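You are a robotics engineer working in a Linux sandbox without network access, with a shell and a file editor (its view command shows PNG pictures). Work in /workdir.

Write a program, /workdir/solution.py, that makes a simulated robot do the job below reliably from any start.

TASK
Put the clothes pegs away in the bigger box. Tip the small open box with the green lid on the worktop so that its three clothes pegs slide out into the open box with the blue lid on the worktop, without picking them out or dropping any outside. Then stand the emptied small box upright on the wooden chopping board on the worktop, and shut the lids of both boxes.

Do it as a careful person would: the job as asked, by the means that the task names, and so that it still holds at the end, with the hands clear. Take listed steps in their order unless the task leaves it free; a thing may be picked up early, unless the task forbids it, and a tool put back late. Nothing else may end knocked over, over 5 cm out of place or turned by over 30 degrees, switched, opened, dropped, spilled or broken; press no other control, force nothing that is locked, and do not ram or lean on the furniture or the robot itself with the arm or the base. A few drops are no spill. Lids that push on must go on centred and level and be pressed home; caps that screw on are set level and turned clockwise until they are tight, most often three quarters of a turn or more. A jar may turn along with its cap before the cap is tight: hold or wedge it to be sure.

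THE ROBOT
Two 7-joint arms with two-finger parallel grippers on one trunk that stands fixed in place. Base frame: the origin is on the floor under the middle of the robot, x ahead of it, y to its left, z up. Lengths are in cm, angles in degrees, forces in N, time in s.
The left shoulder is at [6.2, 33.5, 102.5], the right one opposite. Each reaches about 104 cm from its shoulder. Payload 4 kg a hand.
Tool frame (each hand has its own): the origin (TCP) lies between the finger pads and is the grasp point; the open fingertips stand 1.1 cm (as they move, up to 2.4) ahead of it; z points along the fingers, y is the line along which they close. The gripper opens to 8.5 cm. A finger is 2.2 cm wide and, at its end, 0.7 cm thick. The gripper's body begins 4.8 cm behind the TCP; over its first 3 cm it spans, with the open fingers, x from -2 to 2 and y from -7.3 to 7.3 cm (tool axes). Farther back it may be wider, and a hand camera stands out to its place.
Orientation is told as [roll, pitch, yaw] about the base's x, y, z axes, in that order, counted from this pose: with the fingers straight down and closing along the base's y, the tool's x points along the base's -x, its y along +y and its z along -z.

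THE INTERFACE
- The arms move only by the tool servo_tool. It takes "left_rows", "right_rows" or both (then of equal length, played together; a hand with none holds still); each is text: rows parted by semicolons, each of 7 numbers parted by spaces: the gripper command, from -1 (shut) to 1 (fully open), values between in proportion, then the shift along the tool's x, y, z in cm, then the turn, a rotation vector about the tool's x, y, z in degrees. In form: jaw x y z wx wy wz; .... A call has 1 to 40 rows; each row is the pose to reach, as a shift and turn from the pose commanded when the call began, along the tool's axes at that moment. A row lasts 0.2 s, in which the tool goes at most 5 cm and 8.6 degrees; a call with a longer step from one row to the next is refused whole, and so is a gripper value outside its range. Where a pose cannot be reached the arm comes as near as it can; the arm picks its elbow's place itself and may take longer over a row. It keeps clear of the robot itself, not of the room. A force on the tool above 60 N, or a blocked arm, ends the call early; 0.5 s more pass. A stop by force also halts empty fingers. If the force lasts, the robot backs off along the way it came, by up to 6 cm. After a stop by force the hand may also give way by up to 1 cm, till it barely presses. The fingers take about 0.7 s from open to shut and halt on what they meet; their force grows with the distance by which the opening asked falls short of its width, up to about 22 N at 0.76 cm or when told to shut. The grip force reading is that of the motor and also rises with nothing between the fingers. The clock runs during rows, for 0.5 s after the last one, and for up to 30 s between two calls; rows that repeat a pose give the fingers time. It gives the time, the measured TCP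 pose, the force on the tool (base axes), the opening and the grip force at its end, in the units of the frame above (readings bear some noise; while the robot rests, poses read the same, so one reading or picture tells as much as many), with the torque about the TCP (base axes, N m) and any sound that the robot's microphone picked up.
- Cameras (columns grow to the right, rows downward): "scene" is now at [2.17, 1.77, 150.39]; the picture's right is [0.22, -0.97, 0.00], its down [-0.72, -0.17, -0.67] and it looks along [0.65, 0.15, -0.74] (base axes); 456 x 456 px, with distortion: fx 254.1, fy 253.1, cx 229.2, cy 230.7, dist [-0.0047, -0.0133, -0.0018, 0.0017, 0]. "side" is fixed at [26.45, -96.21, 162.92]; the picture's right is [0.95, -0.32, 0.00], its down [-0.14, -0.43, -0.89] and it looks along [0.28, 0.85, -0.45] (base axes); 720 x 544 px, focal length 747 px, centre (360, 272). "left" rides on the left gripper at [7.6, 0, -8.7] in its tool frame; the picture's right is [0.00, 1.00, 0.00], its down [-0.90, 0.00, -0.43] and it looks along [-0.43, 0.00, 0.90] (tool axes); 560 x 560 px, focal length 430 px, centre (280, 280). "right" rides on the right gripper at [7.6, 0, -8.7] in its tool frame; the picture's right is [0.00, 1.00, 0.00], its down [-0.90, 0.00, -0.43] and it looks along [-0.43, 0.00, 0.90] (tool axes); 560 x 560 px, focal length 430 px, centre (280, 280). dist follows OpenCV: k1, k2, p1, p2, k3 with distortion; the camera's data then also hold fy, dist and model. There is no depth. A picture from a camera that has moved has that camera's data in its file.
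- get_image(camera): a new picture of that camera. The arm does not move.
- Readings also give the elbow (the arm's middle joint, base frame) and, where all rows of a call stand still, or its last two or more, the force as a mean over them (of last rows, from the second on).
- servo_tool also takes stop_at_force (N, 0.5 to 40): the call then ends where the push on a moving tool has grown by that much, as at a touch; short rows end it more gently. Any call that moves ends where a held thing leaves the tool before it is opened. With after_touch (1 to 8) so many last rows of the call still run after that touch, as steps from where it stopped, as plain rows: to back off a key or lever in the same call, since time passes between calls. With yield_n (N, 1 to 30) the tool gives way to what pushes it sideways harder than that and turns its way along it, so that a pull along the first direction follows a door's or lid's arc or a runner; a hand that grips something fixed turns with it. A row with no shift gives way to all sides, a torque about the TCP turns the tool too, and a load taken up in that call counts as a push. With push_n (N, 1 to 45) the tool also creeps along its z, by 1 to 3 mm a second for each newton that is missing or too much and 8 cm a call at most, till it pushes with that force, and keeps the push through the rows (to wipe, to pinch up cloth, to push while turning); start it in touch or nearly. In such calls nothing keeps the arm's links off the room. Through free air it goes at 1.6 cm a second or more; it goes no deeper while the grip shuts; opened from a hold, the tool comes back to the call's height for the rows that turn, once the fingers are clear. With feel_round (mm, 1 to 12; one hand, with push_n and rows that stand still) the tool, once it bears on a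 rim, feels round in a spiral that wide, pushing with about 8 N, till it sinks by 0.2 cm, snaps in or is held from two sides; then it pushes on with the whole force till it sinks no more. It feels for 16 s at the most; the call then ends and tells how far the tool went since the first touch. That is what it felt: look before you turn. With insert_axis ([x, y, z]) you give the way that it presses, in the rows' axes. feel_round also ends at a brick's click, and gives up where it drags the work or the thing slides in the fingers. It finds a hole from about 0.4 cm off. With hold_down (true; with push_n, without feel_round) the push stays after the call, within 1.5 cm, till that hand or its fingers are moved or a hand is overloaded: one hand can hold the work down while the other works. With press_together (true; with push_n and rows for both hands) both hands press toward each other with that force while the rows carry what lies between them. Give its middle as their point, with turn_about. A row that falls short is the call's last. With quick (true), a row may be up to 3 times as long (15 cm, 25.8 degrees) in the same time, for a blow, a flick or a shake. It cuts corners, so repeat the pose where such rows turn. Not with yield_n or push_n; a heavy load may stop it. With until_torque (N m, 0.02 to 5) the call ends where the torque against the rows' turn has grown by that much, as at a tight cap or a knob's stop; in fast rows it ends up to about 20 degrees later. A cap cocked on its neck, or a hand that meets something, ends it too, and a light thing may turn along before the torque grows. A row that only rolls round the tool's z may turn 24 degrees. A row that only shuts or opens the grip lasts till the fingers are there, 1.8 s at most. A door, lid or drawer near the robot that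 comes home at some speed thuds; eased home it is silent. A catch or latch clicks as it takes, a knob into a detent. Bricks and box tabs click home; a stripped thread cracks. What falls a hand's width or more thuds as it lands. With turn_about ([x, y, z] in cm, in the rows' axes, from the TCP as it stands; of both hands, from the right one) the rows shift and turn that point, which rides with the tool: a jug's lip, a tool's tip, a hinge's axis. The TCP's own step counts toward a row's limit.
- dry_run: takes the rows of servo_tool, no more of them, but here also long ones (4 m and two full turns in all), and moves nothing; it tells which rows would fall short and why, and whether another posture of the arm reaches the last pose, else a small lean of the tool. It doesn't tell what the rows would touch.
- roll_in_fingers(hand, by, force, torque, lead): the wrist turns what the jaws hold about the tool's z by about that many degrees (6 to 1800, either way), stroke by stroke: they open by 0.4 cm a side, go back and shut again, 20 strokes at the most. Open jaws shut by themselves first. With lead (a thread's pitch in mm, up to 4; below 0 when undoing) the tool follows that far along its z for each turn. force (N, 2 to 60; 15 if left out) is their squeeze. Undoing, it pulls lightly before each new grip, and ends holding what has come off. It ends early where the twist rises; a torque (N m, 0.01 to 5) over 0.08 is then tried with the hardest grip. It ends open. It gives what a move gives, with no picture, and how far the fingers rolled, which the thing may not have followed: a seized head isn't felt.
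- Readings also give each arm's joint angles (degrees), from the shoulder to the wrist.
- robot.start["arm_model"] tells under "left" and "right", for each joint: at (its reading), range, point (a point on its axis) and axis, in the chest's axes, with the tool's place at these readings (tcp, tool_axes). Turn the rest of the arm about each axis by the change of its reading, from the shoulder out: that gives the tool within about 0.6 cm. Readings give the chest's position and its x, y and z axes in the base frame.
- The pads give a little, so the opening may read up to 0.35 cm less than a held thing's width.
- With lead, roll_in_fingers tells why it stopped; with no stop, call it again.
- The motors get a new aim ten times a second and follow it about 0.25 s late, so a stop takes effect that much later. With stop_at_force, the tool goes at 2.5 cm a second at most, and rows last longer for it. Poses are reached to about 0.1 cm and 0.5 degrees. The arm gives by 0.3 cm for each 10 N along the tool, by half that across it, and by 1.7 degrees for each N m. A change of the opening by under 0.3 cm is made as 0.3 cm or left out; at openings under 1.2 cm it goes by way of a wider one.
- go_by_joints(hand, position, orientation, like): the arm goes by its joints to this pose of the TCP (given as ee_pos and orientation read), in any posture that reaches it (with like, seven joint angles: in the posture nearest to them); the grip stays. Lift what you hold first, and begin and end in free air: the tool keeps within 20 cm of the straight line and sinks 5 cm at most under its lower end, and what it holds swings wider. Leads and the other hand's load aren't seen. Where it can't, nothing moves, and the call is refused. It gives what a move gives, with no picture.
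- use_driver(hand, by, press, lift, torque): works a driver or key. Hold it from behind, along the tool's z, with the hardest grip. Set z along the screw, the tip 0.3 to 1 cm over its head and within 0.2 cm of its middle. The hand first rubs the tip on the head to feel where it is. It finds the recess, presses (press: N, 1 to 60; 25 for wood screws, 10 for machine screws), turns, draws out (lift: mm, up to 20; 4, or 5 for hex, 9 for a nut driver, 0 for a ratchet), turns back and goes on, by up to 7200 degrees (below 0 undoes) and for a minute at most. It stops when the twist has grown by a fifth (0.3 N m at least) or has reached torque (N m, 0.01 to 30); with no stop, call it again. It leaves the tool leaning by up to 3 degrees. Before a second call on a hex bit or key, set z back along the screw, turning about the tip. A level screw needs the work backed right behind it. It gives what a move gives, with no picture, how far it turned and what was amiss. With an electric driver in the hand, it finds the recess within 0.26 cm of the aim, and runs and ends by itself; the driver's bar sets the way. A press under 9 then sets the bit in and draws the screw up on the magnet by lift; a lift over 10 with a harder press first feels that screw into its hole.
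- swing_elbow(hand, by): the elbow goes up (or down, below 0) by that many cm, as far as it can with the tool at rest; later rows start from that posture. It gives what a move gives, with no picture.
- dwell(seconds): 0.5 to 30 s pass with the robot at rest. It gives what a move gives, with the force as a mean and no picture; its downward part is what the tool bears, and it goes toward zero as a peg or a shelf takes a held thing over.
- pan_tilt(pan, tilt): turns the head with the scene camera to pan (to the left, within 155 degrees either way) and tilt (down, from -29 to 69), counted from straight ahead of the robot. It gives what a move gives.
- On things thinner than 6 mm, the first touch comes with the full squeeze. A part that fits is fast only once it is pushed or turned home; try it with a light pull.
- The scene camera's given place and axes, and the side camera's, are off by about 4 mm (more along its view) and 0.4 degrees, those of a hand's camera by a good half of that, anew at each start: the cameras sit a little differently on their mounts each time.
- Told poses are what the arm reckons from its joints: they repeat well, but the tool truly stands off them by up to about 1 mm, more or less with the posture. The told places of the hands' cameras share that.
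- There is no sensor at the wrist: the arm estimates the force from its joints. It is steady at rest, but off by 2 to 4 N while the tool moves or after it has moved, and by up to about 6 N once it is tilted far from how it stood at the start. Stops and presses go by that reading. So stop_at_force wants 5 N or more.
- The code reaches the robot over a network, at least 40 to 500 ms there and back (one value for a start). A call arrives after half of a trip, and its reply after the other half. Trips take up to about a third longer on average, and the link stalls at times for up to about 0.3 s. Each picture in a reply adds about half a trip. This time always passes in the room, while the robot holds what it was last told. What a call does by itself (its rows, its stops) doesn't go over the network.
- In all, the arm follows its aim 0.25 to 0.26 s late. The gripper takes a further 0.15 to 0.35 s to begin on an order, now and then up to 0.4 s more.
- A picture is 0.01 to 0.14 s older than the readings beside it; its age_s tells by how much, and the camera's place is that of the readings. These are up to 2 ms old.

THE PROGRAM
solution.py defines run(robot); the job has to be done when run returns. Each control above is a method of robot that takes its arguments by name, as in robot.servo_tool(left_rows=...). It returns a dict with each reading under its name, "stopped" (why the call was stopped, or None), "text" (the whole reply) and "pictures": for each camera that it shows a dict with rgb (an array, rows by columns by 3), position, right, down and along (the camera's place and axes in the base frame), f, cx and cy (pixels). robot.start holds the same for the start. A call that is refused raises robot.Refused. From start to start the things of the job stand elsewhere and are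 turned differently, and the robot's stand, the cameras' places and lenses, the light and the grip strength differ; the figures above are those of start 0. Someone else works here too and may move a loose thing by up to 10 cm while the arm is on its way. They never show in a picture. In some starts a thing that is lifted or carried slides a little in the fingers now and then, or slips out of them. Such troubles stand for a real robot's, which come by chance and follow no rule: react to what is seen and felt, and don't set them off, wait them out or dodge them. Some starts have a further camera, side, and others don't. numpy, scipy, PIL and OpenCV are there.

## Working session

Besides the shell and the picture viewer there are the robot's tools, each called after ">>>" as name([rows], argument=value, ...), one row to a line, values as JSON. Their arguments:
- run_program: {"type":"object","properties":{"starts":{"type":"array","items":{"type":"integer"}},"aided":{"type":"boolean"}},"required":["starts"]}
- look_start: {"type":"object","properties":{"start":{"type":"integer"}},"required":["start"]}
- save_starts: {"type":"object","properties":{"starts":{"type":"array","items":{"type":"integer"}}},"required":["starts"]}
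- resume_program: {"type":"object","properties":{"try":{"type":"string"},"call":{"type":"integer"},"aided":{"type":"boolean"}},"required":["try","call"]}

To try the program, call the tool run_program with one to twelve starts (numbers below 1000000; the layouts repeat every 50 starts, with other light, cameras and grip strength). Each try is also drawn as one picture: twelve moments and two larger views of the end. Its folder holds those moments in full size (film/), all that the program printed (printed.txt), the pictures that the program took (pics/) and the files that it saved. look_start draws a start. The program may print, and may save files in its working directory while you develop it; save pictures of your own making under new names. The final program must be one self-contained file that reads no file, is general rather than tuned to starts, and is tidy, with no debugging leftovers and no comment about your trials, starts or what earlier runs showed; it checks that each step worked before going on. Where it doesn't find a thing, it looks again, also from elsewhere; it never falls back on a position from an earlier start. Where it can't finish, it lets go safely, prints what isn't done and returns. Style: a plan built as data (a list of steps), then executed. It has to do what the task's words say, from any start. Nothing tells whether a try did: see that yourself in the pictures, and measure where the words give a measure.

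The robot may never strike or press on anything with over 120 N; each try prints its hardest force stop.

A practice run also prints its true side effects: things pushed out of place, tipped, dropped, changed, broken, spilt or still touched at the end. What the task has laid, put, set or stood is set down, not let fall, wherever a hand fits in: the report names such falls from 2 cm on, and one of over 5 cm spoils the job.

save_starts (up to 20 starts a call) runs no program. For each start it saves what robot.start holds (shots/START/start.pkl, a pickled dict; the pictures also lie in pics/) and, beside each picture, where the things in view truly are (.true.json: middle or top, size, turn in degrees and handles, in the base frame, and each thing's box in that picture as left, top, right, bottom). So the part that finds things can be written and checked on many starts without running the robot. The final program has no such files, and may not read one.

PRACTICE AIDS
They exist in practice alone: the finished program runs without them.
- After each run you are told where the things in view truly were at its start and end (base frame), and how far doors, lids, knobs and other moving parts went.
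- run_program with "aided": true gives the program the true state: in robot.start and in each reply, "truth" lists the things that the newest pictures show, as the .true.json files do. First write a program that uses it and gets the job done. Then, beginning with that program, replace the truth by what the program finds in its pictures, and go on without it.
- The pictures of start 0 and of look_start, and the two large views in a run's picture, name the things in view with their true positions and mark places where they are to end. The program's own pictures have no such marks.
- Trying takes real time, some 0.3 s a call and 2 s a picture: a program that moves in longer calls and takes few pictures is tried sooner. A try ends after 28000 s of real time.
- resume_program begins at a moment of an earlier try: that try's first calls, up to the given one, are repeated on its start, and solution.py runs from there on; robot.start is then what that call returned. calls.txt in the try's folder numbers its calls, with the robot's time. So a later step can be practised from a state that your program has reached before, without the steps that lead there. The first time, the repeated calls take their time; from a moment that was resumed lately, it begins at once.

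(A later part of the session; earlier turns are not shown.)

```bash
cd /workdir; cat src/e_job.py
```

```text
# ---------------------------------------------------------------- the job

# Places to look at when a thing is not seen: how far in from the worktop's edge, y, and the hand's yaw.
LOOKOUTS = ((10, -28, -40), (32, -20, 20), (14, 0, 40), (20, 35, 20), (10, -28, 30))


def park_pose(arm):
    """Out of the way, with the hand's camera looking over the worktop."""
    return pointing((42, 38 * arm.outward, 133), -38 * arm.outward, 28)


class Job:
    """What is known about the room and the job, and the steps that carry the job on."""

    def __init__(self, robot):
        self.robot = robot
        self.readings = dict(robot.start)
        self.arms = {name: Arm(robot, self.readings, name) for name in HANDS}
        self.parks = {name: list(arm.postures(park_pose(arm))) for name, arm in self.arms.items()}
        self.room = Room()
        self.surveyed = self.emptied = self.stood = self.pegs_seen = self.finished = False
        self.lids_touched, self.shut = set(), set()
        self.holder = None      # the arm that has the small box in its end grip
        self.side = 1           # the side of that hand on which the lid is
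        self.grip = None        # that tool's pose in the small box's frame
        self.misview = None     # how far the hand's camera misplaces the box, in the tool frame
        self.pourings = self.resettings = 0
        self.first_views = {name: View(picture, self.outline()) for name, picture in robot.start['pictures'].items()}
        self.offsets = {name: finger_offsets(self.first_views[name], self.arms[name].pose) for name in HANDS}

    # ------------------------------------------------------------ looking

    def outline(self, load=True):
        """What may hide things from a camera: the arms, and the small box if it is in a hand."""
        shapes = [arm.shape(arm.joints, hand_shape(arm.width / 4.25 - 1)) for arm in self.arms.values()]
        if load and self.holder is not None:
            shapes.append(moved_shape(self.holder.pose @ inverse(self.grip), rod((-3, 0, 2.2), (3, 0, 2.2), 3.8, 2)))
        return np.vstack(shapes)

    def view(self, camera, load=True):
        seen = self.robot.get_image(camera=camera)['pictures'][camera], self.outline(load), self.first_views[camera].tint
        if camera not in HANDS:
            return View(*seen)
        if self.arms[camera].width > 8.4:
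            self.offsets[camera] += finger_offsets(View(*seen), self.arms[camera].pose)
        return View(*seen, float(np.median(self.offsets[camera])) if self.offsets[camera] else None)

    def look(self):
        return [self.view(camera) for camera in self.first_views]

    def other_looks(self, about, busy=None):
        """Views with the free hands out of the way, and then with one looking from place after place."""
        free = [arm for arm in self.arms.values() if arm is not busy and (self.emptied or arm is not self.holder)]
        targets = [] if about is None else [(*about[:2], -30), (*about[:2], 40)]
        if busy is None:
            targets += [(self.room.edge + x, y, yaw) for x, y, yaw in LOOKOUTS]
        self.readings.update(self.robot.pan_tilt(pan=0.5 * math.degrees(math.atan2(targets[0][1], targets[0][0])), tilt=48))
        self.park(*free)
        yield self.look()
        for x, y, yaw in targets:
            poses = [pointing((x, y, WORKTOP + 10), yaw + change, pitch) @ shift(z=-distance)
                     for change in (0, -25, 25, -50, 50) for pitch in (40, 55) for distance in (30, 40)]
            ways = [Way(0.5 * i, [pose], [arm.name for arm in free]) for i, pose in enumerate(poses)
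                    if self.room.clearance(hand_shape(OPEN), [pose]) > 4]
            for _, _, arm, joints in self.rank(ways)[:8]:
                route = self.free_way(arm, joints)
                if route is not None:
                    arm.swing(route)
                    views = self.look()
                    self.park(arm)
                    yield views
                    break

    def search(self, what, finder, views=None, about=None):
        """What the finder makes of the views; failing that, of others."""
        for seen in itertools.chain([views or self.look()], self.other_looks(about)):
            found = finder(seen)
            if found is not None:
                return found
        self.surveyed = False
        raise Setback(f'no camera shows the {what}')

    def find(self, which, views):
        box = getattr(self.room, which) or {'small': SMALL_BOX, 'lunch': LUNCH_BOX}[which]
        levels = (WORKTOP, BOARD_TOP) if which == 'small' else (WORKTOP,)
        return find_box(views, box, levels, LID_ANGLES if which in self.lids_touched else (LID_OPEN,), self.room)

    def note(self, which, box):
        """Keep a box's new place, and tell whether it is about where it was last known."""
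        known = getattr(self.room, which) or box
        setattr(self.room, which, box)
        distance, angle = gap(known.pose, box.pose)
        return distance < 2.0 and angle < 8 and abs(box.lid - known.lid) < 15

    def locate(self, which, views=None):
        known = getattr(self.room, which)
        self.note(which, self.search(f'{which} box', lambda seen: self.find(which, seen), views, known and known.position))

    def recheck(self, which, busy, views=None):
        """Look for a box past an arm that stays where it is, and tell whether the box has stayed too.

        It is taken to have stayed if every look is blocked and none speaks against it.
        """
        known, missed = getattr(self.room, which), False
        for seen in itertools.chain([views or self.look()], self.other_looks(known.position, busy)):
            if box := self.find(which, seen):
                return self.note(which, box)
            missed |= sum(lid_shares(view, known)[1] for view in seen) > 0.1
        if missed:
            self.surveyed = False
            raise Setback(f'the {which} box has gone out of sight')
        return True

    def locate_board(self, views=None):
        known = self.room.board
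        self.room.board = self.search('chopping board', lambda seen: find_board(seen, known), views,
                                      None if known is None else known[:3, 3])

    def glance_at_board(self):
        """Keep the board's place up to date if it shows from where the cameras are, and tell whether it does."""
        board = find_board(self.look(), self.room.board)
        if board is not None:
            self.room.board = board
        return board is not None

    def confirm(self, arm, which):
        """Before a hand goes on toward a box: make sure that neither box has moved since the way was planned."""
        views, other = self.look(), 'lunch' if which == 'small' else 'small'
        in_place = {which: self.recheck(which, arm, views)}
        if other == 'small' and self.holder:
            grip = self.grip
            self.feel_grip()
            distance, angle = gap(grip, self.grip)
            in_place[other] = distance < 0.6 and angle < 4
        elif box := self.find(other, views):
            in_place[other] = self.note(other, box)
        for name, unmoved in in_place.items():
            if not unmoved:
                raise Setback(f'the {name} box is no longer where it was')

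    # ------------------------------------------------------------ moving

    def other(self, arm):
        return next(other for other in self.arms.values() if other is not arm)

    def hand(self, arm):
        """An arm's hand, with what it holds, as few spheres in its tool frame."""
        return loaded_shape(self.room.small, self.grip)[::2] if arm is self.holder else hand_shape(arm.jaw)[::2]

    def arm_gaps(self, arm, postures, hand=None, others=None):
        """For each posture, the least gap between the arm and the room, the other arm or itself.

        The hand counts against the room only if its shape is given. The hand's height over the worktop is told too.
        """
        other, room = self.other(arm), replace(self.room, small=None) if self.holder else self.room
        theirs = other.shape(other.joints if others is None else others, self.hand(other) if other is self.holder else SLIM_HAND)
        spheres = np.stack([arm.shape(joints, SLIM_HAND if hand is None else hand) for joints in postures])
        points, radii, links = spheres[..., :3], spheres[..., 3], LINK_SPHERES
        apart = (cdist(points.reshape(-1, 3), theirs[:, :3]) - theirs[:, 3]).min(-1).reshape(radii.shape) - 3.0 - radii
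        folded = np.linalg.norm(points[:, links:, None] - points[:, None, :7:2], axis=-1).min(2) - radii[:, links:] - 8.0
        height = (points[:, links:, 2] - radii[:, links:]).min(1) - WORKTOP
        if hand is None:
            points, radii = points[:, :links], radii[:, :links]
        clear = np.minimum(room.distance(points) - radii, np.maximum(room.back_distance(points) - radii, 1.6))
        return np.c_[np.min([clear.min(1), apart.min(1), folded.min(1)], 0), height]

    def parked(self, arm):
        return gap(arm.pose, park_pose(arm))[0] < 3

    def strain(self, arm, poses, joints):
        """How hard it is for the arm to follow the poses from this posture; None if it cannot."""
        path, other = arm.track(poses, joints), self.other(arm)
        others = other.joints if self.parked(other) else self.parks[other.name][0]
        spare = -1.0 if path is None else self.arm_gaps(arm, [*path[::2], path[-1]], others=others)[:, 0].min()
        if spare < 0.6:
            return None
        haste = np.abs(np.diff(path, axis=0, prepend=path[:1])).max()
        from_lock = np.hypot(path[:, 5], 0.5 * (np.abs(path[:, 4]) - 90)).min()
        return (0.15 * max(0, 25 - arm.slack(path)) + 0.1 * max(0, haste - 16) + 0.6 * max(0, 4 - spare)
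                + 0.15 * max(0, 24 - from_lock))

    def able(self, poses):
        """The hands that could follow the poses."""
        return [name for name, arm in self.arms.items()
                if any(self.strain(arm, poses, joints) is not None for joints in arm.postures(poses[0]))]

    def free_way(self, arm, goal):
        """Postures through which the arm swings clear of everything to the goal, high if it can; or None."""
        hand, start = self.hand(arm), arm.joints
        if self.arm_gaps(arm, [goal], hand)[0, 0] < -0.3:
            return None
        stops = [start, goal, *self.parks[arm.name]]
        for end, (back, up) in itertools.product((start, goal), ((0, 10), (10, 2), (10, 12), (22, 12))):
            tool = arm.chain(end)[0]
            track = arm.track([tool, shift(-back, 0, up) @ tool], end)
            stops += [] if track is None else [track[-1]]
        random = np.random.default_rng(0)
        for count, height in ((100, 15), (200, 11), (200, 0), (300, 0)):
            low, high = np.minimum(start, goal) - count / 5, np.maximum(start, goal) + count / 5
            drawn = [random.uniform(low, high, (count // 2, 7)), *(random.normal(end, 15, (count // 10, 7)) for end in (start, goal))]
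            low[:4], high[:4] = (-60, -20, -40, 70), (90, 30, 20, 125)
            drawn = np.clip(np.vstack([*drawn, random.uniform(low, high, (count, 7))]), arm.low + 8, arm.high - 8)
            way = clear_way(np.vstack([stops, drawn]),
                            lambda postures: self.arm_gaps(arm, postures, hand) - (0, height), 10 * count)
            if way is not None:
                return way
        return None

    def park(self, *arms):
        for arm in arms:
            if self.parked(arm):
                continue
            postures = sorted(self.parks[arm.name], key=lambda joints: np.abs(joints - arm.joints).sum())
            way = next(filter(None, (self.free_way(arm, joints) for joints in postures[:2])), None)
            if way is None:
                raise Setback(f'the {arm.name} arm has no clear way back')
            arm.swing(way)

    def rank(self, ways, limit=250):
        """Of ways in order of cost, those that an arm can follow, as (cost, way, arm, first posture), the cheapest first."""
        ranked = []
        for way in itertools.islice(ways, limit):
            if len(ranked) > 3 and way.cost > ranked[0][0]:
                break
            for arm in (self.arms[name] for name in way.hands):
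                for joints in arm.postures(way.poses[0]):
                    strain = self.strain(arm, way.poses, joints)
                    if strain is not None:
                        ranked.append((way.cost + strain + 0.004 * np.abs(joints - arm.joints).max(), way, arm, joints))
            ranked.sort(key=lambda entry: entry[0])
        return ranked

    def swing_to(self, ranked):
        """Bring a hand to the first pose of the best way that it can get to. The way tells which hand."""
        for _, way, arm, joints in ranked[:12]:
            self.park(self.other(arm))
            route = self.strain(arm, way.poses, joints) is not None and self.free_way(arm, joints)
            if route:
                arm.swing(route)
                return replace(way, hands=[arm.name])
        return None

    def go_to_start(self, ranked, purpose, jaw=OPEN):
        way = self.swing_to(ranked)
        if way is None:
            raise Setback(f'no arm can {purpose}')
        arm = self.arms[way.hands[0]]
        if arm.jaw != jaw:
            arm.grip(jaw)
        return arm, way

    def close_in(self, arm, which, poses, halts, **pace):
        """Go through poses about a box as far as the last halt, with a look at each. Gives them as they lie by then."""
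        for first, halt in zip((0, *halts), halts):
            if arm.follow(poses[first:halt + 1], **pace):
                self.lids_touched.add(which)
                raise Setback(f'the hand met something on its way to the {which} box')
            before = getattr(self.room, which).pose
            self.confirm(arm, which)
            poses = [getattr(self.room, which).pose @ inverse(before) @ pose for pose in poses]
        return poses

    def set_down(self, arm, pose):
        """Lower what the hand holds until it bears on what is below."""
        arm.follow([shift(z=0.8) @ pose], step=1.5)
        arm.follow([shift(z=-1.0) @ pose], step=0.15, force=8)

    # ------------------------------------------------------------ the small box in the hand

    def feel_grip(self, view=None):
        """Make sure that the small box is in the hand, and see how it sits there."""
        arm = self.holder
        if not arm.holds(BOX_WIDTHS):
            self.lids_touched.add('small')
            self.release()
            raise Setback('the small box has slipped out of the hand')
        view, tool, small = view or self.view(arm.name, load=False), arm.pose @ self.misview, self.room.small
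        for pitch in (0, -12, 12, -24, 24):
            def moved(v, pitch=pitch):
                slid = shift(v[0], v[1], v[2]) @ turn('y', pitch + v[3]) @ turn('x', v[4])
                return replace(small, pose=tool @ slid @ inverse(self.grip), lid=small.lid + v[5])
< truncated lines 282-314 >
...    stands = (pose for yaw in (heading(small.pose @ facing(self.side)), 0, -30, 30)
                  for pose in itertools.islice(free_stands(self.room, self.side, yaw), 8))
        way = self.carry(Way(0.1 * i, [shift(z=3) @ pose @ self.level_grip()], detail=pose) for i, pose in enumerate(stands))
        if way is None:
            raise Setback('there is no room to put the small box down')
        self.feel_grip()
        self.set_down(self.holder, way.detail @ self.level_grip())
        self.release()

    def release(self):
        """Let go of the small box, which is taken to stand under the hand."""
        arm, self.holder = self.holder, None
        box = replace(self.room.small, pose=arm.pose @ inverse(self.grip))
        level = BOARD_TOP if self.room.on_board(box, -4.0) else WORKTOP
        self.room.small = replace(box, pose=spot_pose([*box.position[:2], level, heading(box.pose)]))
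        self.draw_off(arm)

    def draw_off(self, arm):
        """Open the hand and draw it off the small box. If the box catches between the fingers, put it back."""
        start = arm.pose
        ahead = turn('z', heading(start @ POINT_AHEAD))
        high, low = (shift(*place(ahead, (x, 0, z))) @ start for x, z in END_APPROACH[:2])
        for attempt in range(4):
            if attempt:
                self.lids_touched.add('small')
                arm.grip(SHUT)
                arm.follow([start], step=0.8)
            arm.grip(OPEN)
            arm.follow([low], step=0.35)
            self.recheck('small', arm)
            tip = (inverse(self.room.small.pose) @ low)[:3, 3]
            if self.room.small.side_distance(tip) > 0.3 or tip[2] > SMALL_BOX.height + 3:
                arm.follow([high], step=1.5)
                return
        raise Setback('the small box stays caught between the fingers')

    def move_by_rim(self, goal):
        """Pinch a wall of the small box and stand the box at another pose."""
        arm, way = self.go_to_start(self.rank(sorted(rim_moves(self.room, goal))), 'move the small box by its rim', AJAR)
        grip = way.detail
        try:
            _, above, start = self.close_in(arm, 'small', way.poses[:3], (0, 1))
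            if arm.follow([above, start], step=0.6, force=10):
                raise Setback('the fingers met something above the rim')
            arm.grip(SHUT)
            if not arm.holds(PINCH_WIDTHS):
                raise Setback('the fingers missed the rim')
            route = between([shift(z=1) @ start, *way.poses[3:-2], shift(z=1) @ goal @ grip], 2.0, 6.0)
            try:
                arm.follow(route)
            except Setback:
                if arm.holds(PINCH_WIDTHS):
                    arm.retrace(route)
                    self.set_down(arm, start)
                raise
            self.set_down(arm, goal @ grip)
            self.room.small = replace(self.room.small, pose=goal)
        finally:
            arm.grip(AJAR)
            arm.follow([shift(z=6) @ arm.pose])
            self.recheck('small', arm)

    # ------------------------------------------------------------ the steps

    def stand_back(self):
        """Stand the small box down if it is in a hand, and take the hands away."""
        if self.holder is not None:
            self.put_down()
        self.park(*self.arms.values())

    def survey(self):
        """With the hands out of the way, find everything and see how far the job has come."""
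        self.room.edge = self.search("worktop's edge", find_edge, list(self.first_views.values()))
        self.stand_back()
        views = self.look()
        self.locate_board(views)
        for which in ('lunch', 'small'):
            self.locate(which, views)
            if abs(getattr(self.room, which).lid) > 8:
                self.shut.discard(which)
        self.stood = self.emptied and self.room.on_board(self.room.small, 0.0)
        self.surveyed = True

    def grips(self, side):
        """Ways to the end grip: where the small box stands, and at a few places where it could be stood."""
        room = self.room

        def approach(stand, cost):
            poses = end_approach(replace(room.small, pose=stand), side)
            clear = replace(room, small=None).clearance(hand_shape(OPEN), poses) > 0.05
            hands = self.able(poses) if clear and abs(heading(stand @ facing(side))) < 100 else ()
            return hands and Way(cost, poses, hands, stand if cost else None)

        ways = [approach(room.small.pose, 0.0)]
        for yaw in (0, -30, 30, -60, 60):
            anew = (approach(stand, 4.0 + 3 * self.resettings + 0.01 * abs(yaw))
                    for stand in itertools.islice(free_stands(room, side, yaw), 12))
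            ways.append(next((way for way in anew if way and any(
                self.able(move.poses) for move in rim_moves(room, way.detail))), None))
        return filter(None, ways)

    def courses(self):
        """Ways to grip the small box, carry it to the lunch box and tip it, the cheapest first."""
        rest, pairs, able = replace(self.room, small=None), [], {}
        for side in (1, -1):
            pairs += itertools.product(self.grips(side), pours(self.room, self.room.small, side, end_grip(side)), [side])
        for grip, pour, side in sorted(pairs, key=lambda pair: pair[0].cost + pair[1].cost):
            if id(pour) not in able:
                able[id(pour)] = self.able(pour.poses)
            hands = [hand for hand in grip.hands if hand in able[id(pour)]]
            shape = loaded_shape(self.room.small, end_grip(side))
            routes = carry_routes(rest, shape, grip.poses[-1], pour.poses[0], inverse(end_grip(side)))
            for route in routes if hands else ():
                yield Way(grip.cost + pour.cost, [*grip.poses, *route, *pour.poses], hands, (side, grip.detail))

    def last_grips(self):
        """Ways to grip the emptied box with a hand that reaches the board, the cheapest first."""
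        ways = []
        for side in (1, -1):
            stands = itertools.islice(self.good_stands(side), 12)
            reach = {hand for _, pose in stands for hand in self.able([pose @ end_grip(side)])}
            ways += [Way(grip.cost, grip.poses, reach.intersection(grip.hands), (side, grip.detail)) for grip in self.grips(side)]
        return sorted(ways)

    def take(self):
        """Take the small box by one end, first standing it anew if what follows needs that."""
        ranked = self.rank(self.last_grips() if self.emptied else self.courses())
        if not ranked:
            self.surveyed = False
            raise Setback('no arm can take the small box and go on with it')
        if ranked[0][1].detail[1] is not None:
            self.move_by_rim(ranked[0][1].detail[1])
            self.resettings += 1
            return
        arm, way = self.go_to_start([entry for entry in ranked if entry[1].detail[1] is None], 'grip the small box')
        side = way.detail[0]
        try:
            _, low, grasp = self.close_in(arm, 'small', way.poses[:3], (0, 1), step=2.0)
        except Setback:
            arm.follow([shift(z=7) @ arm.pose], step=1.5)
            raise
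        try:
            if arm.follow([low, grasp], step=0.35, force=12):
                raise Setback('the hand met something on its way round the small box')
            arm.grip(SHUT)
            if not arm.holds(BOX_WIDTHS):
                raise Setback('the fingers missed the small box')
            self.holder, self.side, self.grip, self.misview = arm, side, end_grip(side), np.eye(4)
            self.feel_grip()
            distance, angle = gap(self.grip, end_grip(side))
            if distance > 1.5 or angle > 10:
                raise Setback('the small box sits badly in the hand')
            self.grip, self.misview = end_grip(side), inverse(self.grip) @ end_grip(side)
        except Setback:
            self.holder = None
            self.draw_off(arm)
            raise

    def pour(self):
        arm = self.holder
        self.feel_grip()
        rolls = (*POUR_ROLLS[:-1], POUR_ROLLS[-1] + 8 * min(self.pourings, 2))
        way = self.carry(pours(self.room, self.room.small, self.side, self.grip, rolls))
        if way is None:
            self.put_down()
            raise Setback(f'the {arm.name} arm cannot tip the small box over the lunch box')
        poses = way.poses
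        try:
            poses = self.close_in(arm, 'lunch', poses, (0, 2, 4), step=1.0, swing=5.0)
            self.pourings += 1
            arm.follow(poses[4:] + [poses[-1]] * 4, step=0.6, swing=2.2)
        finally:
            if arm.holds(BOX_WIDTHS):
                arm.retrace(poses, step=1.5)
        view = self.view(arm.name, load=False)
        if peg_share(view, self.feel_grip(view)) > 0.03:
            raise Setback('a peg is still in the small box')
        self.emptied = True

    def good_stands(self, side):
        """The stands on the board where a hand could get at the small box's lid, even if the box ends a little turned."""
        small = self.room.small
        for cost, pose in board_stands(self.room, small, side):
            rooms = (replace(self.room, small=replace(small, pose=pose @ turn('z', error))) for error in (-4, 4))
            if small.lid < LID_HANDOVER + 20 or all(any(self.able(way.poses) for way in lid_pinches(room)) for room in rooms):
                yield cost, pose

    def stand(self):
        arm = self.holder
        seen = self.glance_at_board()
        self.feel_grip()

        def ways(height):
            return (Way(cost, [shift(z=height) @ pose @ self.level_grip()], [arm.name], pose)
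                    for cost, pose in self.good_stands(self.side))

        way = self.carry(ways(3)) or self.swing_to(self.rank(ways(8)))
        if way is None:
            self.put_down()
            raise Setback('the hand that had the small box cannot reach the board')
        if not (self.glance_at_board() or seen):
            self.locate_board()
            raise Setback('the board was hidden')
        if not self.room.on_board(replace(self.room.small, pose=way.detail), 1.5):
            raise Setback('the board is no longer where it was')
        self.feel_grip()
        self.set_down(arm, way.detail @ self.level_grip())
        self.release()
        if self.room.small.position[2] < BOARD_TOP - 0.5 or not self.room.on_board(self.room.small, 0.5):
            raise Setback('the small box does not stand on the board')
        self.stood = True

    def see_pegs(self):
        def pegs(views):
            self.note('lunch', self.find('lunch', views) or self.room.lunch)
            return any(peg_share(view, self.room.lunch) > 0.005 for view in views) or None

        self.pegs_seen = self.search('pegs in the lunch box', pegs, about=self.room.lunch.position)

    def turn_small_lid(self):
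        """The light box would slide away from a push, so its lid is held and turned."""
        ranked = self.rank(sorted(lid_pinches(self.room)))
        self.stood = bool(ranked)
        arm, way = self.go_to_start(ranked, 'reach the green lid', AJAR)
        try:
            poses = self.close_in(arm, 'small', way.poses, (0, 1), step=2.0)
            self.lids_touched.add('small')
            if arm.follow(poses[1:3], step=0.6, force=10):
                raise Setback('the fingers met the green lid')
            arm.grip(SHUT)
            if not arm.holds(PINCH_WIDTHS):
                raise Setback('the fingers missed the green lid')
            if arm.follow(poses[2:-1], step=0.5, swing=4.0, force=20):
                raise Setback('the green lid does not turn freely')
            self.room.small = replace(self.room.small, lid=LID_HANDOVER)
        finally:
            arm.grip(AJAR - 0.25)
            arm.follow([arm.pose @ shift(z=-6)], step=1.5)
        self.park(arm)
        self.locate('small')

    def push_lid(self, which):
        box = getattr(self.room, which)
        arm, way = self.go_to_start(self.rank(sorted(lid_pushes(self.room, box))), f'reach the {box.colour} lid', SHUT)
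        clicks = arm.clicks
        try:
            *poses, home, _ = self.close_in(arm, which, way.poses, (0, 1, 2), step=0.5, force=14)
            self.lids_touched.add(which)
            touched = arm.follow(poses[2:], step=0.5, force=14) or arm.follow([shift(z=-2.2) @ home], step=0.2, force=9)
            pressed = touched and arm.pose[2, 3] < home[2, 3] + 0.45
            setattr(self.room, which, replace(getattr(self.room, which), lid=0.0))
        finally:
            arm.follow([shift(z=4) @ arm.pose @ shift(z=-3)])
        self.park(arm)
        self.locate(which)
        if not (pressed or arm.clicks > clicks) or abs(getattr(self.room, which).lid) > 8:
            raise Setback(f'the {box.colour} lid has not shut')
        self.shut.add(which)

    def shut_small(self):
        if self.room.small.lid > LID_HANDOVER + 20:
            self.turn_small_lid()
        if self.room.small.lid > LID_HANDOVER + 20:
            raise Setback('the green lid has not turned')
        self.push_lid('small')

    def shut_lunch(self):
        self.locate('lunch')
        self.push_lid('lunch')

    def finish(self):
        self.survey()
        self.finished = self.stood and len(self.shut) == 2


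# ---------------------------------------------------------------- the plan

@dataclass(frozen=True)
class Step:
    text: str
    action: object
    done: object
    tries: int


PLAN = [
    Step('find the boxes and the board', Job.survey, lambda job: job.surveyed, 5),
    Step('take the small box', Job.take, lambda job: job.stood or job.holder is not None, 12),
    Step('tip the pegs into the lunch box', Job.pour, lambda job: job.emptied, 8),
    Step('stand the small box on the board', Job.stand, lambda job: job.stood, 6),
    Step('see that the pegs lie in the lunch box', Job.see_pegs, lambda job: job.pegs_seen, 2),
    Step('shut the small box', Job.shut_small, lambda job: 'small' in job.shut, 6),
    Step('shut the lunch box', Job.shut_lunch, lambda job: 'lunch' in job.shut, 6),
    Step('take the hands away and check', Job.finish, lambda job: job.finished, 3),
]


def run(robot):
    """Always do the first step of the plan that is not done, until all are or one has no tries left."""
    job = Job(robot)
    tries = {step: step.tries for step in PLAN}
    while undone := [step for step in PLAN if not step.done(job)]:
        step = undone[0]
        if not tries[step]:
            try:
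                job.stand_back()
            except (Setback, robot.Refused) as trouble:
                print(f'while letting go: {trouble}')
            print('Not done: ' + '; '.join(step.text for step in undone) + '.')
            return
        tries[step] -= 1
        try:
            step.action(job)
        except (Setback, robot.Refused) as trouble:
            print(f'{step.text}: {trouble}')
    print('The pegs are in the lunch box, the small box stands on the board and both lids are shut.')
```

```bash
cd /workdir; sed -n 272,322p src/e_job.py; cat src/a_base.py
```

```text
        arm = self.holder
        if not arm.holds(BOX_WIDTHS):
            self.lids_touched.add('small')
            self.release()
            raise Setback('the small box has slipped out of the hand')
        view, tool, small = view or self.view(arm.name, load=False), arm.pose @ self.misview, self.room.small
        for pitch in (0, -12, 12, -24, 24):
            def moved(v, pitch=pitch):
                slid = shift(v[0], v[1], v[2]) @ turn('y', pitch + v[3]) @ turn('x', v[4])
                return replace(small, pose=tool @ slid @ inverse(self.grip), lid=small.lid + v[5])
            fit = fit_lid([view], moved(np.zeros(6)), moved, [1.0, 0.1, 1.0, 10.0, 1.0, 1.5])
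            if fit.support >= (20 if pitch else 15):
                self.grip = inverse(fit.box.pose) @ tool
                break
        return replace(small, pose=arm.pose @ inverse(self.grip))

    def level_grip(self):
        """The grip that the small box has once it stands: the fingers may stay where they are, but it turns level."""
        grip = end_grip(self.side)
        grip[:3, 3] = self.grip[:3, 3]
        return grip

    def carry(self, ways):
        """Carry the small box to the first pose of the best way that its arm can go on with, if there is one."""
        arm, rest = self.holder, replace(self.room, small=None)
        shape, best = loaded_shape(self.room.small, self.grip), None
        for way in ways:
            if best and way.cost > best[0]:
                break
            if next(arm.postures(way.poses[0]), None) is None:
                continue
            for route in carry_routes(rest, shape, arm.pose, way.poses[0], inverse(self.grip)):
                strain = self.strain(arm, [arm.pose, *route, *way.poses], arm.joints)
                if strain is not None and (best is None or way.cost + strain < best[0]):
                    best = way.cost + strain, way, route
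        if best is not None:
            arm.follow(best[2], step=2.5, swing=5.0)

    def put_down(self):
        """Stand the small box on a free part of the worktop."""
        small = self.room.small = self.feel_grip()
        stands = (pose for yaw in (heading(small.pose @ facing(self.side)), 0, -30, 30)
                  for pose in itertools.islice(free_stands(self.room, self.side, yaw), 8))
        way = self.carry(Way(0.1 * i, [shift(z=3) @ pose @ self.level_grip()], detail=pose) for i, pose in enumerate(stands))
        if way is None:
            raise Setback('there is no room to put the small box down')
        self.feel_grip()
        self.set_down(self.holder, way.detail @ self.level_grip())
        self.release()

"""Tip the clothes pegs into the lunch box, stand the small box on the board, shut both lids.

Lengths are in cm and angles in degrees. Poses are 4 x 4 matrices in the robot's base frame.
A box's frame lies at the middle of its underside, x along its length and y toward its hinge.
"""
import heapq
import itertools
import math
from dataclasses import dataclass, replace

import cv2
import numpy as np
from scipy.ndimage import map_coordinates
from scipy.optimize import least_squares
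from scipy.spatial.distance import cdist
from scipy.spatial.transform import Rotation

HANDS = ('right', 'left')
WORKTOP = 92.0
BOARD_SIZE = np.array([40.0, 30.0, 1.3])
BOARD_TOP = WORKTOP + BOARD_SIZE[2]
LID_OPEN = 115.0
LID_ANGLES = (0.0, 18.0, 36.0, 55.0, 75.0, 95.0, LID_OPEN)
LID_THICKNESS = 0.36
OPEN, SHUT = 1.0, -1.0


class Setback(Exception):
    """A step did not work out; it may be tried again after a new look."""


# ---------------------------------------------------------------- geometry

def shift(x=0.0, y=0.0, z=0.0):
    pose = np.eye(4)
    pose[:3, 3] = x, y, z
    return pose


def turn(axis, angle):
    """A turn about the x, y or z axis."""
    i, j = {'x': (1, 2), 'y': (2, 0), 'z': (0, 1)}[axis]
    pose = np.eye(4)
    pose[i, i] = pose[j, j] = math.cos(math.radians(angle))
    pose[j, i] = math.sin(math.radians(angle))
    pose[i, j] = -pose[j, i]
    return pose


def inverse(pose):
    return np.linalg.inv(pose)


def place(pose, points):
    return np.asarray(points, float) @ pose[:3, :3].T + pose[:3, 3]


def rotation_vector(pose):
    return np.degrees(cv2.Rodrigues(np.ascontiguousarray(pose[:3, :3]))[0].ravel())


def from_vectors(position, rotation=(0.0, 0.0, 0.0)):
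    pose = shift(*position)
    pose[:3, :3] = cv2.Rodrigues(np.radians(np.asarray(rotation, float)))[0]
    return pose


def gap(a, b):
    """The distance and the angle between two poses."""
    step = inverse(a) @ b
    return np.linalg.norm(step[:3, 3]), np.linalg.norm(rotation_vector(step))


def heading(pose):
    return math.degrees(math.atan2(pose[1, 0], pose[0, 0]))


def wrap(angle):
    return (angle + 180.0) % 360.0 - 180.0


def ramp(value, low, high):
    return np.clip((value - low) / (high - low), 0.0, 1.0)


def grid(*axes):
    return np.stack(np.meshgrid(*axes, indexing='ij'), -1).reshape(-1, len(axes)).astype(float)


def block_distance(points, half):
    """Signed distance from a block of these half sizes around the origin."""
    over = np.abs(points) - half
    return np.sqrt((np.maximum(over, 0.0) ** 2).sum(-1)) + np.minimum(over.max(-1), 0.0)


def between(poses, step=3.0, swing=7.0):
    """The poses, with more between them so that no step is longer than these limits."""
    dense = [poses[0]]
    for a, b in zip(poses, poses[1:]):
        move = inverse(a) @ b
        along, about = move[:3, 3], rotation_vector(move)
        count = max(1, math.ceil(max(np.linalg.norm(along) / step, np.linalg.norm(about) / swing)))
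        dense += [a @ from_vectors(along * i / count, about * i / count) for i in range(1, count + 1)]
    return dense


# ---------------------------------------------------------------- the things of the job

@dataclass(frozen=True)
class Box:
    name: str
    colour: str
    length: float
    width: float
    height: float
    pose: np.ndarray = None
    lid: float = LID_OPEN

    @property
    def position(self):
        return self.pose[:3, 3]

    def hinge(self, angle=None):
        """The lid's frame in the box's: x along the hinge, y across the lid, z out of its top."""
        angle = self.lid if angle is None else angle
        return shift(0, self.width / 2, self.height + 0.2) @ turn('z', 180) @ turn('x', angle) @ shift(z=0.12)

    def lid_outline(self):
        x, y, tab = self.length / 2 - 0.1, self.width - 0.1, 0.18 * self.length
        return np.array([(-x, 0.1), (x, 0.1), (x, y), (tab, y), (tab, y + 1.0),
                         (-tab, y + 1.0), (-tab, y), (-x, y)])

    def lid_points(self):
        return grid(np.linspace(-0.44, 0.44, 7) * self.length, np.linspace(0.09, 0.91, 5) * self.width, [0])

    def side_distance(self, points):
        """Signed distance from the box's outline seen from above, for points in its frame."""
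        return block_distance(points[..., :2], np.array([self.length, self.width]) / 2 - 1.2) - 1.2

    def body_distance(self, points):
        local = place(inverse(self.pose), points)
        side, z = self.side_distance(local), local[..., 2]
        wall = np.hypot(np.maximum(np.abs(side + 0.15) - 0.15, 0), np.maximum(z - self.height, 0))
        return np.minimum(wall, np.hypot(np.maximum(side, 0), np.maximum(z - 0.3, 0)))

    def lid_distance(self, points):
        local = place(inverse(self.pose @ self.hinge() @ shift(y=self.width / 2)), points)
        plate = block_distance(local, np.array([self.length, self.width, LID_THICKNESS]) / 2)
        tab = block_distance(local, np.array([0.18 * self.length, self.width / 2 + 0.9, LID_THICKNESS / 2]))
        return np.minimum(plate, tab)

    def distance(self, points):
        return np.minimum(self.body_distance(points), self.lid_distance(points))


SMALL_BOX = Box('small box', 'green', 11.0, 8.0, 4.5)
LUNCH_BOX = Box('lunch box', 'blue', 17.0, 12.0, 6.0)
```

```bash
cd /workdir; cat src/b_vision.py
```

```text
# ---------------------------------------------------------------- seeing

class View:
    """A picture with its camera, and how much each pixel looks like each thing.

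    Colours are judged against the worktop's tint, which takes out the camera's colour cast.
    The robot is given as spheres (x, y, z, radius); what it may hide speaks against nothing.
    """

    def __init__(self, picture, robot, tint=None, sideways=None):
        self.axes = np.array([picture['right'], picture['down'], picture['along']], float)
        self.origin = np.array(picture['position'], float) + (sideways or 0.0) * self.axes[0]
        self.doubt = ([0.4, 0.4, 0.6], 0.007) if sideways is None else ([0.03, 0.2, 0.2], 0.003)
        self.focal = np.array([picture['f'], picture.get('fy', picture['f'])], float)
        self.centre = np.array([picture['cx'], picture['cy']], float) - 0.5
        self.dist = picture.get('dist')
        self.rgb = np.asarray(picture['rgb'], np.float32)
        self.size = np.array(self.rgb.shape[1::-1])
        log = np.log(cv2.GaussianBlur(self.rgb, (0, 0), 0.8) + 6.0)
        red, blue = log[..., 0] - log[..., 1], log[..., 2] - log[..., 1]
        if tint is None:
            worktop = grid(np.arange(45, 75), np.arange(-35, 15), [WORKTOP])
            worktop = worktop[self.project(worktop)[1]]
            tint = [np.median(self.read(c, worktop)[0]) for c in (red, blue)] if len(worktop) else [0.0, -0.2]
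        self.tint = tint
        red, blue = red - tint[0], blue - tint[1]
        self.light = log.mean(-1)
        self.colour = {
            'green': np.minimum(ramp(-red, 0.1, 0.22), ramp(-blue, -0.08, 0.1)),
            'blue': ramp(blue - red, 0.2, 0.38),
            'wood': np.minimum(ramp(red, 0.12, 0.22), ramp(-blue, 0.03, 0.15)) * ramp(-red, -0.9, -0.7),
            'peg': ramp(np.maximum(np.abs(blue - red), red), 0.85, 1.0),
        }
        self.hidden = self.silhouette(robot)
        bare = (1 - ramp(blue - red, 0.03, 0.11)) * ramp(self.light, 3.2, 3.7)
        in_front = np.maximum(self.hidden, np.maximum(self.colour['green'], self.colour['blue']))
        # Greys and blacks say little against a colour, as they may be glare or shade. Greys speak for a milky wall.
        against = (0.15 + 0.85 * bare) * (1 - in_front)
        self.evidence = {name: match - (1 - match) * against for name, match in self.colour.items()}
        # White may look pale blue beside the worktop, so only a deep blue speaks fully for a lid.
        self.evidence['blue'] = np.minimum(self.evidence['blue'], ramp(blue - red, 0.25, 0.7))
        self.evidence['wall'] = (ramp(self.light, 3.2, 3.7) - 2 * bare) * (1 - in_front)

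    def silhouette(self, spheres):
        mask = np.zeros(self.rgb.shape[:2], np.float32)
        local = (spheres[:, :3] - self.origin) @ self.axes.T
        for (x, y, depth), radius in zip(local, 1.2 * spheres[:, 3] + 0.5):
            if depth > radius:
                scale = self.focal[0] / depth
                cv2.circle(mask, np.int32(self.centre + scale * np.array([x, y])).tolist(), int(scale * radius), 1.0, -1)
        return mask

    def rays(self, colour):
        """The directions in which the largest patches of a colour are seen."""
        _, _, stats, centres = cv2.connectedComponentsWithStats((self.colour[colour] > 0.5).astype(np.uint8))
        largest = [i for i in np.argsort(-stats[1:, cv2.CC_STAT_AREA])[:5] + 1 if stats[i, cv2.CC_STAT_AREA] > 40]
        return np.c_[(centres[largest] - self.centre) / self.focal, np.ones(len(largest))] @ self.axes

    def project(self, points):
        """The pixels of points, and whether each lies in the picture."""
        local = (points - self.origin) @ self.axes.T
        flat = local[..., :2] / np.maximum(local[..., 2:], 0.1)
        inside = (local[..., 2] > 1.0) & (np.abs(flat).max(-1) < 1.3)
        if self.dist is not None:
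            k1, k2, p1, p2, k3 = self.dist
            x, y = np.moveaxis(np.clip(flat, -1.3, 1.3), -1, 0)
            r = x * x + y * y
            gain = 1 + r * (k1 + r * (k2 + r * k3))
            flat = np.stack([x * gain + 2 * p1 * x * y + p2 * (r + 2 * x * x),
                             y * gain + 2 * p2 * x * y + p1 * (r + 2 * y * y)], -1)
        pixels = flat * self.focal + self.centre
        return pixels, inside & (pixels >= 0).all(-1) & (pixels <= self.size - 1).all(-1)

    def read(self, image, points):
        """An image's values at points in the room (0 out of view), and which are in view."""
        pixels, inside = self.project(points)
        index = np.rint(pixels * inside[..., None]).astype(int)
        return image[index[..., 1], index[..., 0]] * inside, inside


def sample(image, pixels):
    return map_coordinates(image, [pixels[..., 1], pixels[..., 0]], order=1, mode='nearest')


def finger_offsets(view, tool):
    """How far a hand's camera sits to the right of its told place, by the open fingertips."""
    offsets = np.arange(-24, 24.1, 0.5)
    errors = []
    for side in (-1, 1):
        edge = place(tool, grid(np.linspace(-0.7, 0.3, 9), [4.25 * side], [0.9]))
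        inward = view.project(edge)[0][:, None] - side * offsets[:, None] * [1, 0]
        light = sample(view.light, inward)
        rise = light[:, 4:] - light[:, :-4] - 0.5 * (light[:, :-4] - light.min(1)[:, None])
        errors.append(offsets[2:-2][rise.argmax(1)] * ((edge - view.origin) @ view.axes[2]) / view.focal[0])
    left, right = errors
    return list((right - left)[np.abs(left + right) < 0.7] / 2)


def at_spots(spots, points):
    """Points of a thing's frame in the room, with the thing at each (x, y, z, yaw)."""
    cos, sin = np.cos(np.radians(spots[:, 3:])), np.sin(np.radians(spots[:, 3:]))
    x, y, z = np.transpose(points)
    return np.stack([cos * x - sin * y, sin * x + cos * y, 0 * cos + z], -1) + spots[:, None, :3]


def facing_share(view, middle, normal):
    """How squarely a view looks at flat patches."""
    ray = middle - view.origin
    return np.abs((ray * normal).sum(-1)) / np.linalg.norm(ray, axis=-1) + 0.05


def box_scores(views, box, spots):
    """How well the box fits the views at each spot: its lid's colour on the lid and not around it, and its walls."""
    hinge, size = box.hinge(), np.array([box.length, box.width, 0])
    beside = np.vstack([grid([-0.66, 0.66], [0.25, 0.6, 0.95], [0]), grid([-0.35, 0.35], [-0.2, 1.25], [0])]) * size
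    walls = grid([-0.45, -0.15, 0.15, 0.45], [-0.45, 0, 0.45], [0]) * size + [0, 0, box.height / 2]
    lid, beside, walls = (at_spots(spots, points) for points in (place(hinge, box.lid_points()), place(hinge, beside), walls))
    normals = at_spots(spots, [hinge[:3, 2]])[:, 0] - spots[:, :3]
    return sum(facing_share(view, lid.mean(1), normals)
               * (view.read(view.evidence[box.colour], lid)[0].mean(1) - 0.7 * view.read(view.colour[box.colour], beside)[0].mean(1))
               + 0.12 * view.read(view.evidence['wall'], walls)[0].mean(1) for view in views)


def best_spot(score, spots, step, swing, keep=8):
    """The spot that scores best, climbing in ever finer steps from the best few."""
    around = grid([-1, 0, 1], [-1, 0, 1], [0], [-1, 0, 1]) * [step, step, 0, swing]
    values = score(spots)
    spots = spots[np.argsort(-values)[:keep]]
    for scale in (1.0, 1.0, 0.6, 2.0, 1.5, 1.0, 0.6, 0.6, 0.4, 0.4, 0.25, 0.25, 0.12, 0.12):
        trials = spots[:, None] + around * scale
        values = score(trials.reshape(-1, 4)).reshape(len(spots), -1)
        spots, values = trials[np.arange(len(spots)), values.argmax(1)], values.max(1)
    return spots[values.argmax()], values.max()


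def spot_pose(spot):
    return shift(*spot[:3]) @ turn('z', spot[3])


def coverage(views, colour, points):
    """The largest share of these points that one of the views shows in this colour."""
    return max(view.read(view.colour[colour], points)[0].mean() for view in views)


def lid_edges(view, box, reach):
    """Points of the lid's outline (lid frame), with the pixels and normals of the edges seen there."""
    lid = box.pose @ box.hinge()
    eye = place(inverse(lid), view.origin)
    corners = box.lid_outline()
    points, ahead = [], []
    for a, b in zip(corners, np.roll(corners, -1, 0)):
        length = np.linalg.norm(b - a)
        along = (b - a) / length
        shows_rim = (eye[:2] - a) @ [along[1], -along[0]] > 0
        face = np.sign(eye[2]) * LID_THICKNESS / 2 * (-1 if shows_rim else 1)
        for distance in np.arange(0.5, length - 0.4, 0.4):
            points.append([*(a + along * distance), face])
            ahead.append([*along, 0])
    points = np.array(points)
    pixels, inside = view.project(place(lid, points))
    tangent = view.project(place(lid, points + 0.1 * np.array(ahead)))[0] - pixels
    normals = np.sign(eye[2]) * tangent[:, ::-1] * [-1, 1] / (np.linalg.norm(tangent, axis=1)[:, None] + 1e-9)
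    span = max(3.0, reach * view.focal[0] / np.linalg.norm(eye))
    offsets = np.arange(-span - 2, span + 2.01, 0.5)
    lines = pixels[:, None] + offsets[:, None] * normals[:, None]
    match = sample(view.colour[box.colour], lines)
    index = np.cumsum(match - 0.5, 1).argmax(1)
    found = pixels + offsets[index, None] * normals
    across = found[:, None] + np.arange(-3.25, 3.3, 0.5)[:, None] * normals[:, None]
    match = sample(view.colour[box.colour], across)
    colours = np.stack([sample(view.rgb[..., c], across) for c in range(3)], -1)
    contrast = colours[:, :2].mean(1) - colours[:, -2:].mean(1)
    share = ((colours - colours[:, -2:].mean(1)[:, None]) * contrast[:, None]).sum(-1)
    share = np.clip(share / ((contrast ** 2).sum(-1)[:, None] + 1e-9), 0, 1)
    found += (0.5 * share.sum(1) - 3.5)[:, None] * normals
    good = (inside & (np.abs(offsets[index]) <= span) & (match[:, 2] > 0.5) & (match[:, -2] < 0.5)
            & (sample(view.hidden, across[:, -1]) < 0.5) & (found > 4).all(1) & (found < view.size - 5).all(1))
    return points[good], found[good], normals[good]


def lid_shares(view, box, offset=(0.0, 0.0, 0.0)):
    """How much of the lid a view shows in its colour, and how much is plainly missing. Grazing views count little."""
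    lid = box.pose @ box.hinge()
    evidence = view.read(view.evidence[box.colour], place(lid, box.lid_points()) + offset @ view.axes)[0]
    share = facing_share(view, lid[:3, 3], lid[:3, 2])
    return share * np.maximum(evidence, 0).mean(), share * ramp(share, 0.15, 0.5) * (evidence < -0.5).mean()


@dataclass
class Fit:
    """A box laid on the views: how many edge points agree with it, and its lid's shares summed over the views."""
    box: Box
    support: float
    shown: float
    missing: float

    @property
    def sound(self):
        return self.support > 15 and self.missing < 0.22 * self.shown


def fit_lid(views, box, moved, spreads, reaches=(1.5, 0.8, 0.4)):
    """Lay the lid's outline on its edges in the views.

    moved(values) gives the box changed by values of about the size of spreads. Each view may be a little out of line.
    """
    count = len(spreads)
    slack = [view.doubt[0] + view.doubt[1] * np.linalg.norm(view.origin - box.position) for view in views]
    scale = np.concatenate([spreads, *slack])
    values = np.zeros(len(scale))
    for reach in reaches:
        edges = [lid_edges(view, moved(values[:count] * scale[:count]), reach) for view in views]

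        def errors(trial):
            sized = trial * scale
            changed = moved(sized[:count])
            lid = changed.pose @ changed.hinge()
            return np.concatenate([
                ((view.project(place(lid, points) + offset @ view.axes)[0] - found) * normals).sum(1)
                for view, offset, (points, found, normals) in zip(views, sized[count:].reshape(-1, 3), edges)])

        def softened(trial):
            error = errors(trial)
            return np.r_[np.sign(error) * np.sqrt(np.log1p(error ** 2)), trial]

        values = least_squares(softened, values, max_nfev=25).x
    box = moved(values[:count] * scale[:count])
    offsets = (values * scale)[count:].reshape(-1, 3)
    shown, missing = np.sum([lid_shares(view, box, offset) for view, offset in zip(views, offsets)], 0)
    return Fit(box, np.exp(-errors(values) ** 2).sum() - 0.5 * values @ values, shown, missing)


def fit_standing(views, box, spread, lid_spread):
    def moved(v):
        return replace(box, pose=shift(*v[:2]) @ box.pose @ turn('z', v[2]), lid=box.lid + v[3])
    return fit_lid(views, box, moved, [spread, spread, 5 * spread, lid_spread])


def surprise(known, spots, lid):
    """What speaks against a box being so far from how it was last known."""
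    if known.pose is None:
        return 0.0
    return (0.15 * ramp(np.abs(wrap(spots[:, 3] - heading(known.pose))), 40, 120) + 0.1 * ramp(abs(lid - known.lid), 10, 40)
            + 0.1 * ramp(np.linalg.norm(spots[:, :3] - known.position, axis=1), 11, 20))


def box_fits(views, box, levels, angles, room):
    """Fits of the box, standing anywhere in the front of the worktop, to the patches of its lid's colour."""
    rays = [(view.origin, ray) for view in views for ray in view.rays(box.colour) if ray[2] < -0.05]
    rough = []
    for level, angle in itertools.product(levels, angles if rays else ()):
        trial, yaws = replace(box, lid=angle), grid([0], [0], [level], np.arange(0, 360, 12))
        middles = at_spots(yaws, place(trial.hinge(), [(0, box.width / 2, 0)]))[:, 0]
        spots = np.vstack([yaws + np.c_[origin[:2] + ray[:2] * (middles[0, 2] - origin[2]) / ray[2] - middles[:, :2], 0 * yaws[:, 2:]]
                           for origin, ray in rays])

        def score(spots, trial=trial):
            return box_scores(views, trial, spots) - surprise(box, spots, trial.lid) - 9 * ~room.bears(spots[:, :3])

        spot, value = best_spot(score, spots, 2.5, 12.0)
        rough.append((value, replace(trial, pose=spot_pose(spot))))
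    rough.sort(key=lambda entry: -entry[0])
    return [fit_standing(views, trial, 3.0, 0.4 if len(angles) == 1 else 10.0) for value, trial in rough[:3] if value > 0]


def find_box(views, box, levels, angles, room):
    """The box as the views show it, or None. If it has a pose, it is taken to be there unless it looks otherwise."""
    def merit(fit):
        spot = np.array([[*fit.box.position, heading(fit.box.pose)]])
        score = fit.shown - fit.missing + box_scores(views, fit.box, spot) - 3 * surprise(box, spot, fit.box.lid)
        return fit.support + 50 * score[0]

    fits = [(merit(fit), fit.shown > 0.2, fit.box) for fit in box_fits(views, box, levels, angles, room) if fit.sound]
    if box.pose is not None:
        fit = fit_standing(views, replace(box, lid=angles[0]), 0.4, 0.4) if len(angles) == 1 else fit_standing(views, box, 0.4, 4.0)
        # A box is looked for far away only if it is seen to have gone.
        fits = [entry for entry in fits if fit.missing > 0.1 or gap(entry[2].pose, box.pose)[0] < 16]
        # A glimpse of the lid does not tell where a box is, but it does tell that it has stayed.
        if fit.sound:
            fits.append((1.15 * merit(fit) + 10, True, fit.box if fit.shown > 0.2 or fit.support > 40 else box))
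    _, sure, best = max(fits, key=lambda entry: entry[0], default=(0, False, None))
    return best if sure else None


def peg_share(view, box):
    """The share of a box's floor that the view shows in a peg's strong colour, leaving out what the lid hides."""
    floor = place(box.pose, grid(np.linspace(-1, 1, 40) * (box.length / 2 - 0.7),
                                 np.linspace(-1, 1, 30) * (box.width / 2 - 0.6), [1.0]))
    sight = (view.origin - floor) / np.linalg.norm(view.origin - floor, axis=1)[:, None]
    unhidden = box.lid_distance(floor + np.arange(22)[:, None, None] * sight).min(0) > 1.0
    return (view.read(view.colour['peg'], floor)[0] * unhidden).mean()


def find_edge(views):
    """The x of the worktop's front edge: the last sharp line, going in, that runs across the views."""
    xs, ys = np.arange(24, 52, 0.25), np.arange(-35, 16, 1.0)
    lines = []
    for view in views:
        light, inside = view.read(view.light, grid(xs, ys, [WORKTOP]).reshape(len(xs), len(ys), 3))
        inside = inside.all(0)
        if inside.sum() >= 15:
            change = np.abs(np.median((light[3:] - light[:-3])[:, inside], axis=1))
            lines += list(xs[1:-2][change > 0.1][-1:])
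    return float(np.median(lines)) if lines else None


def find_board(views, known=None):
    """The board's pose, or None. It is taken to be where it was known unless it looks otherwise."""
    points = grid(np.linspace(-0.47, 0.47, 13), np.linspace(-0.46, 0.46, 10), [1]) * BOARD_SIZE
    beside = np.vstack([grid([-0.55, 0.55], np.linspace(-0.4, 0.4, 5), [0.5]),
                        grid(np.linspace(-0.4, 0.4, 6), [-0.57, 0.57], [0.5])]) * BOARD_SIZE

    def score(spots):
        return sum(view.read(view.evidence['wood'], at_spots(spots, points))[0].mean(1)
                   - 0.5 * view.read(view.colour['wood'], at_spots(spots, beside))[0].mean(1) for view in views)

    spot, value = best_spot(score, grid(np.arange(35, 90, 5), np.arange(-60, 70, 5), [WORKTOP], np.arange(0, 180, 15)), 5.0, 15.0)
    unmoved = known is not None and score(np.array([[*known[:3, 3], heading(known)]]))[0] > 0.9 * value
    pose = known if unmoved else spot_pose(spot)
    return pose if value > 0.5 and coverage(views, 'wood', place(pose, points)) > 0.25 else None
```

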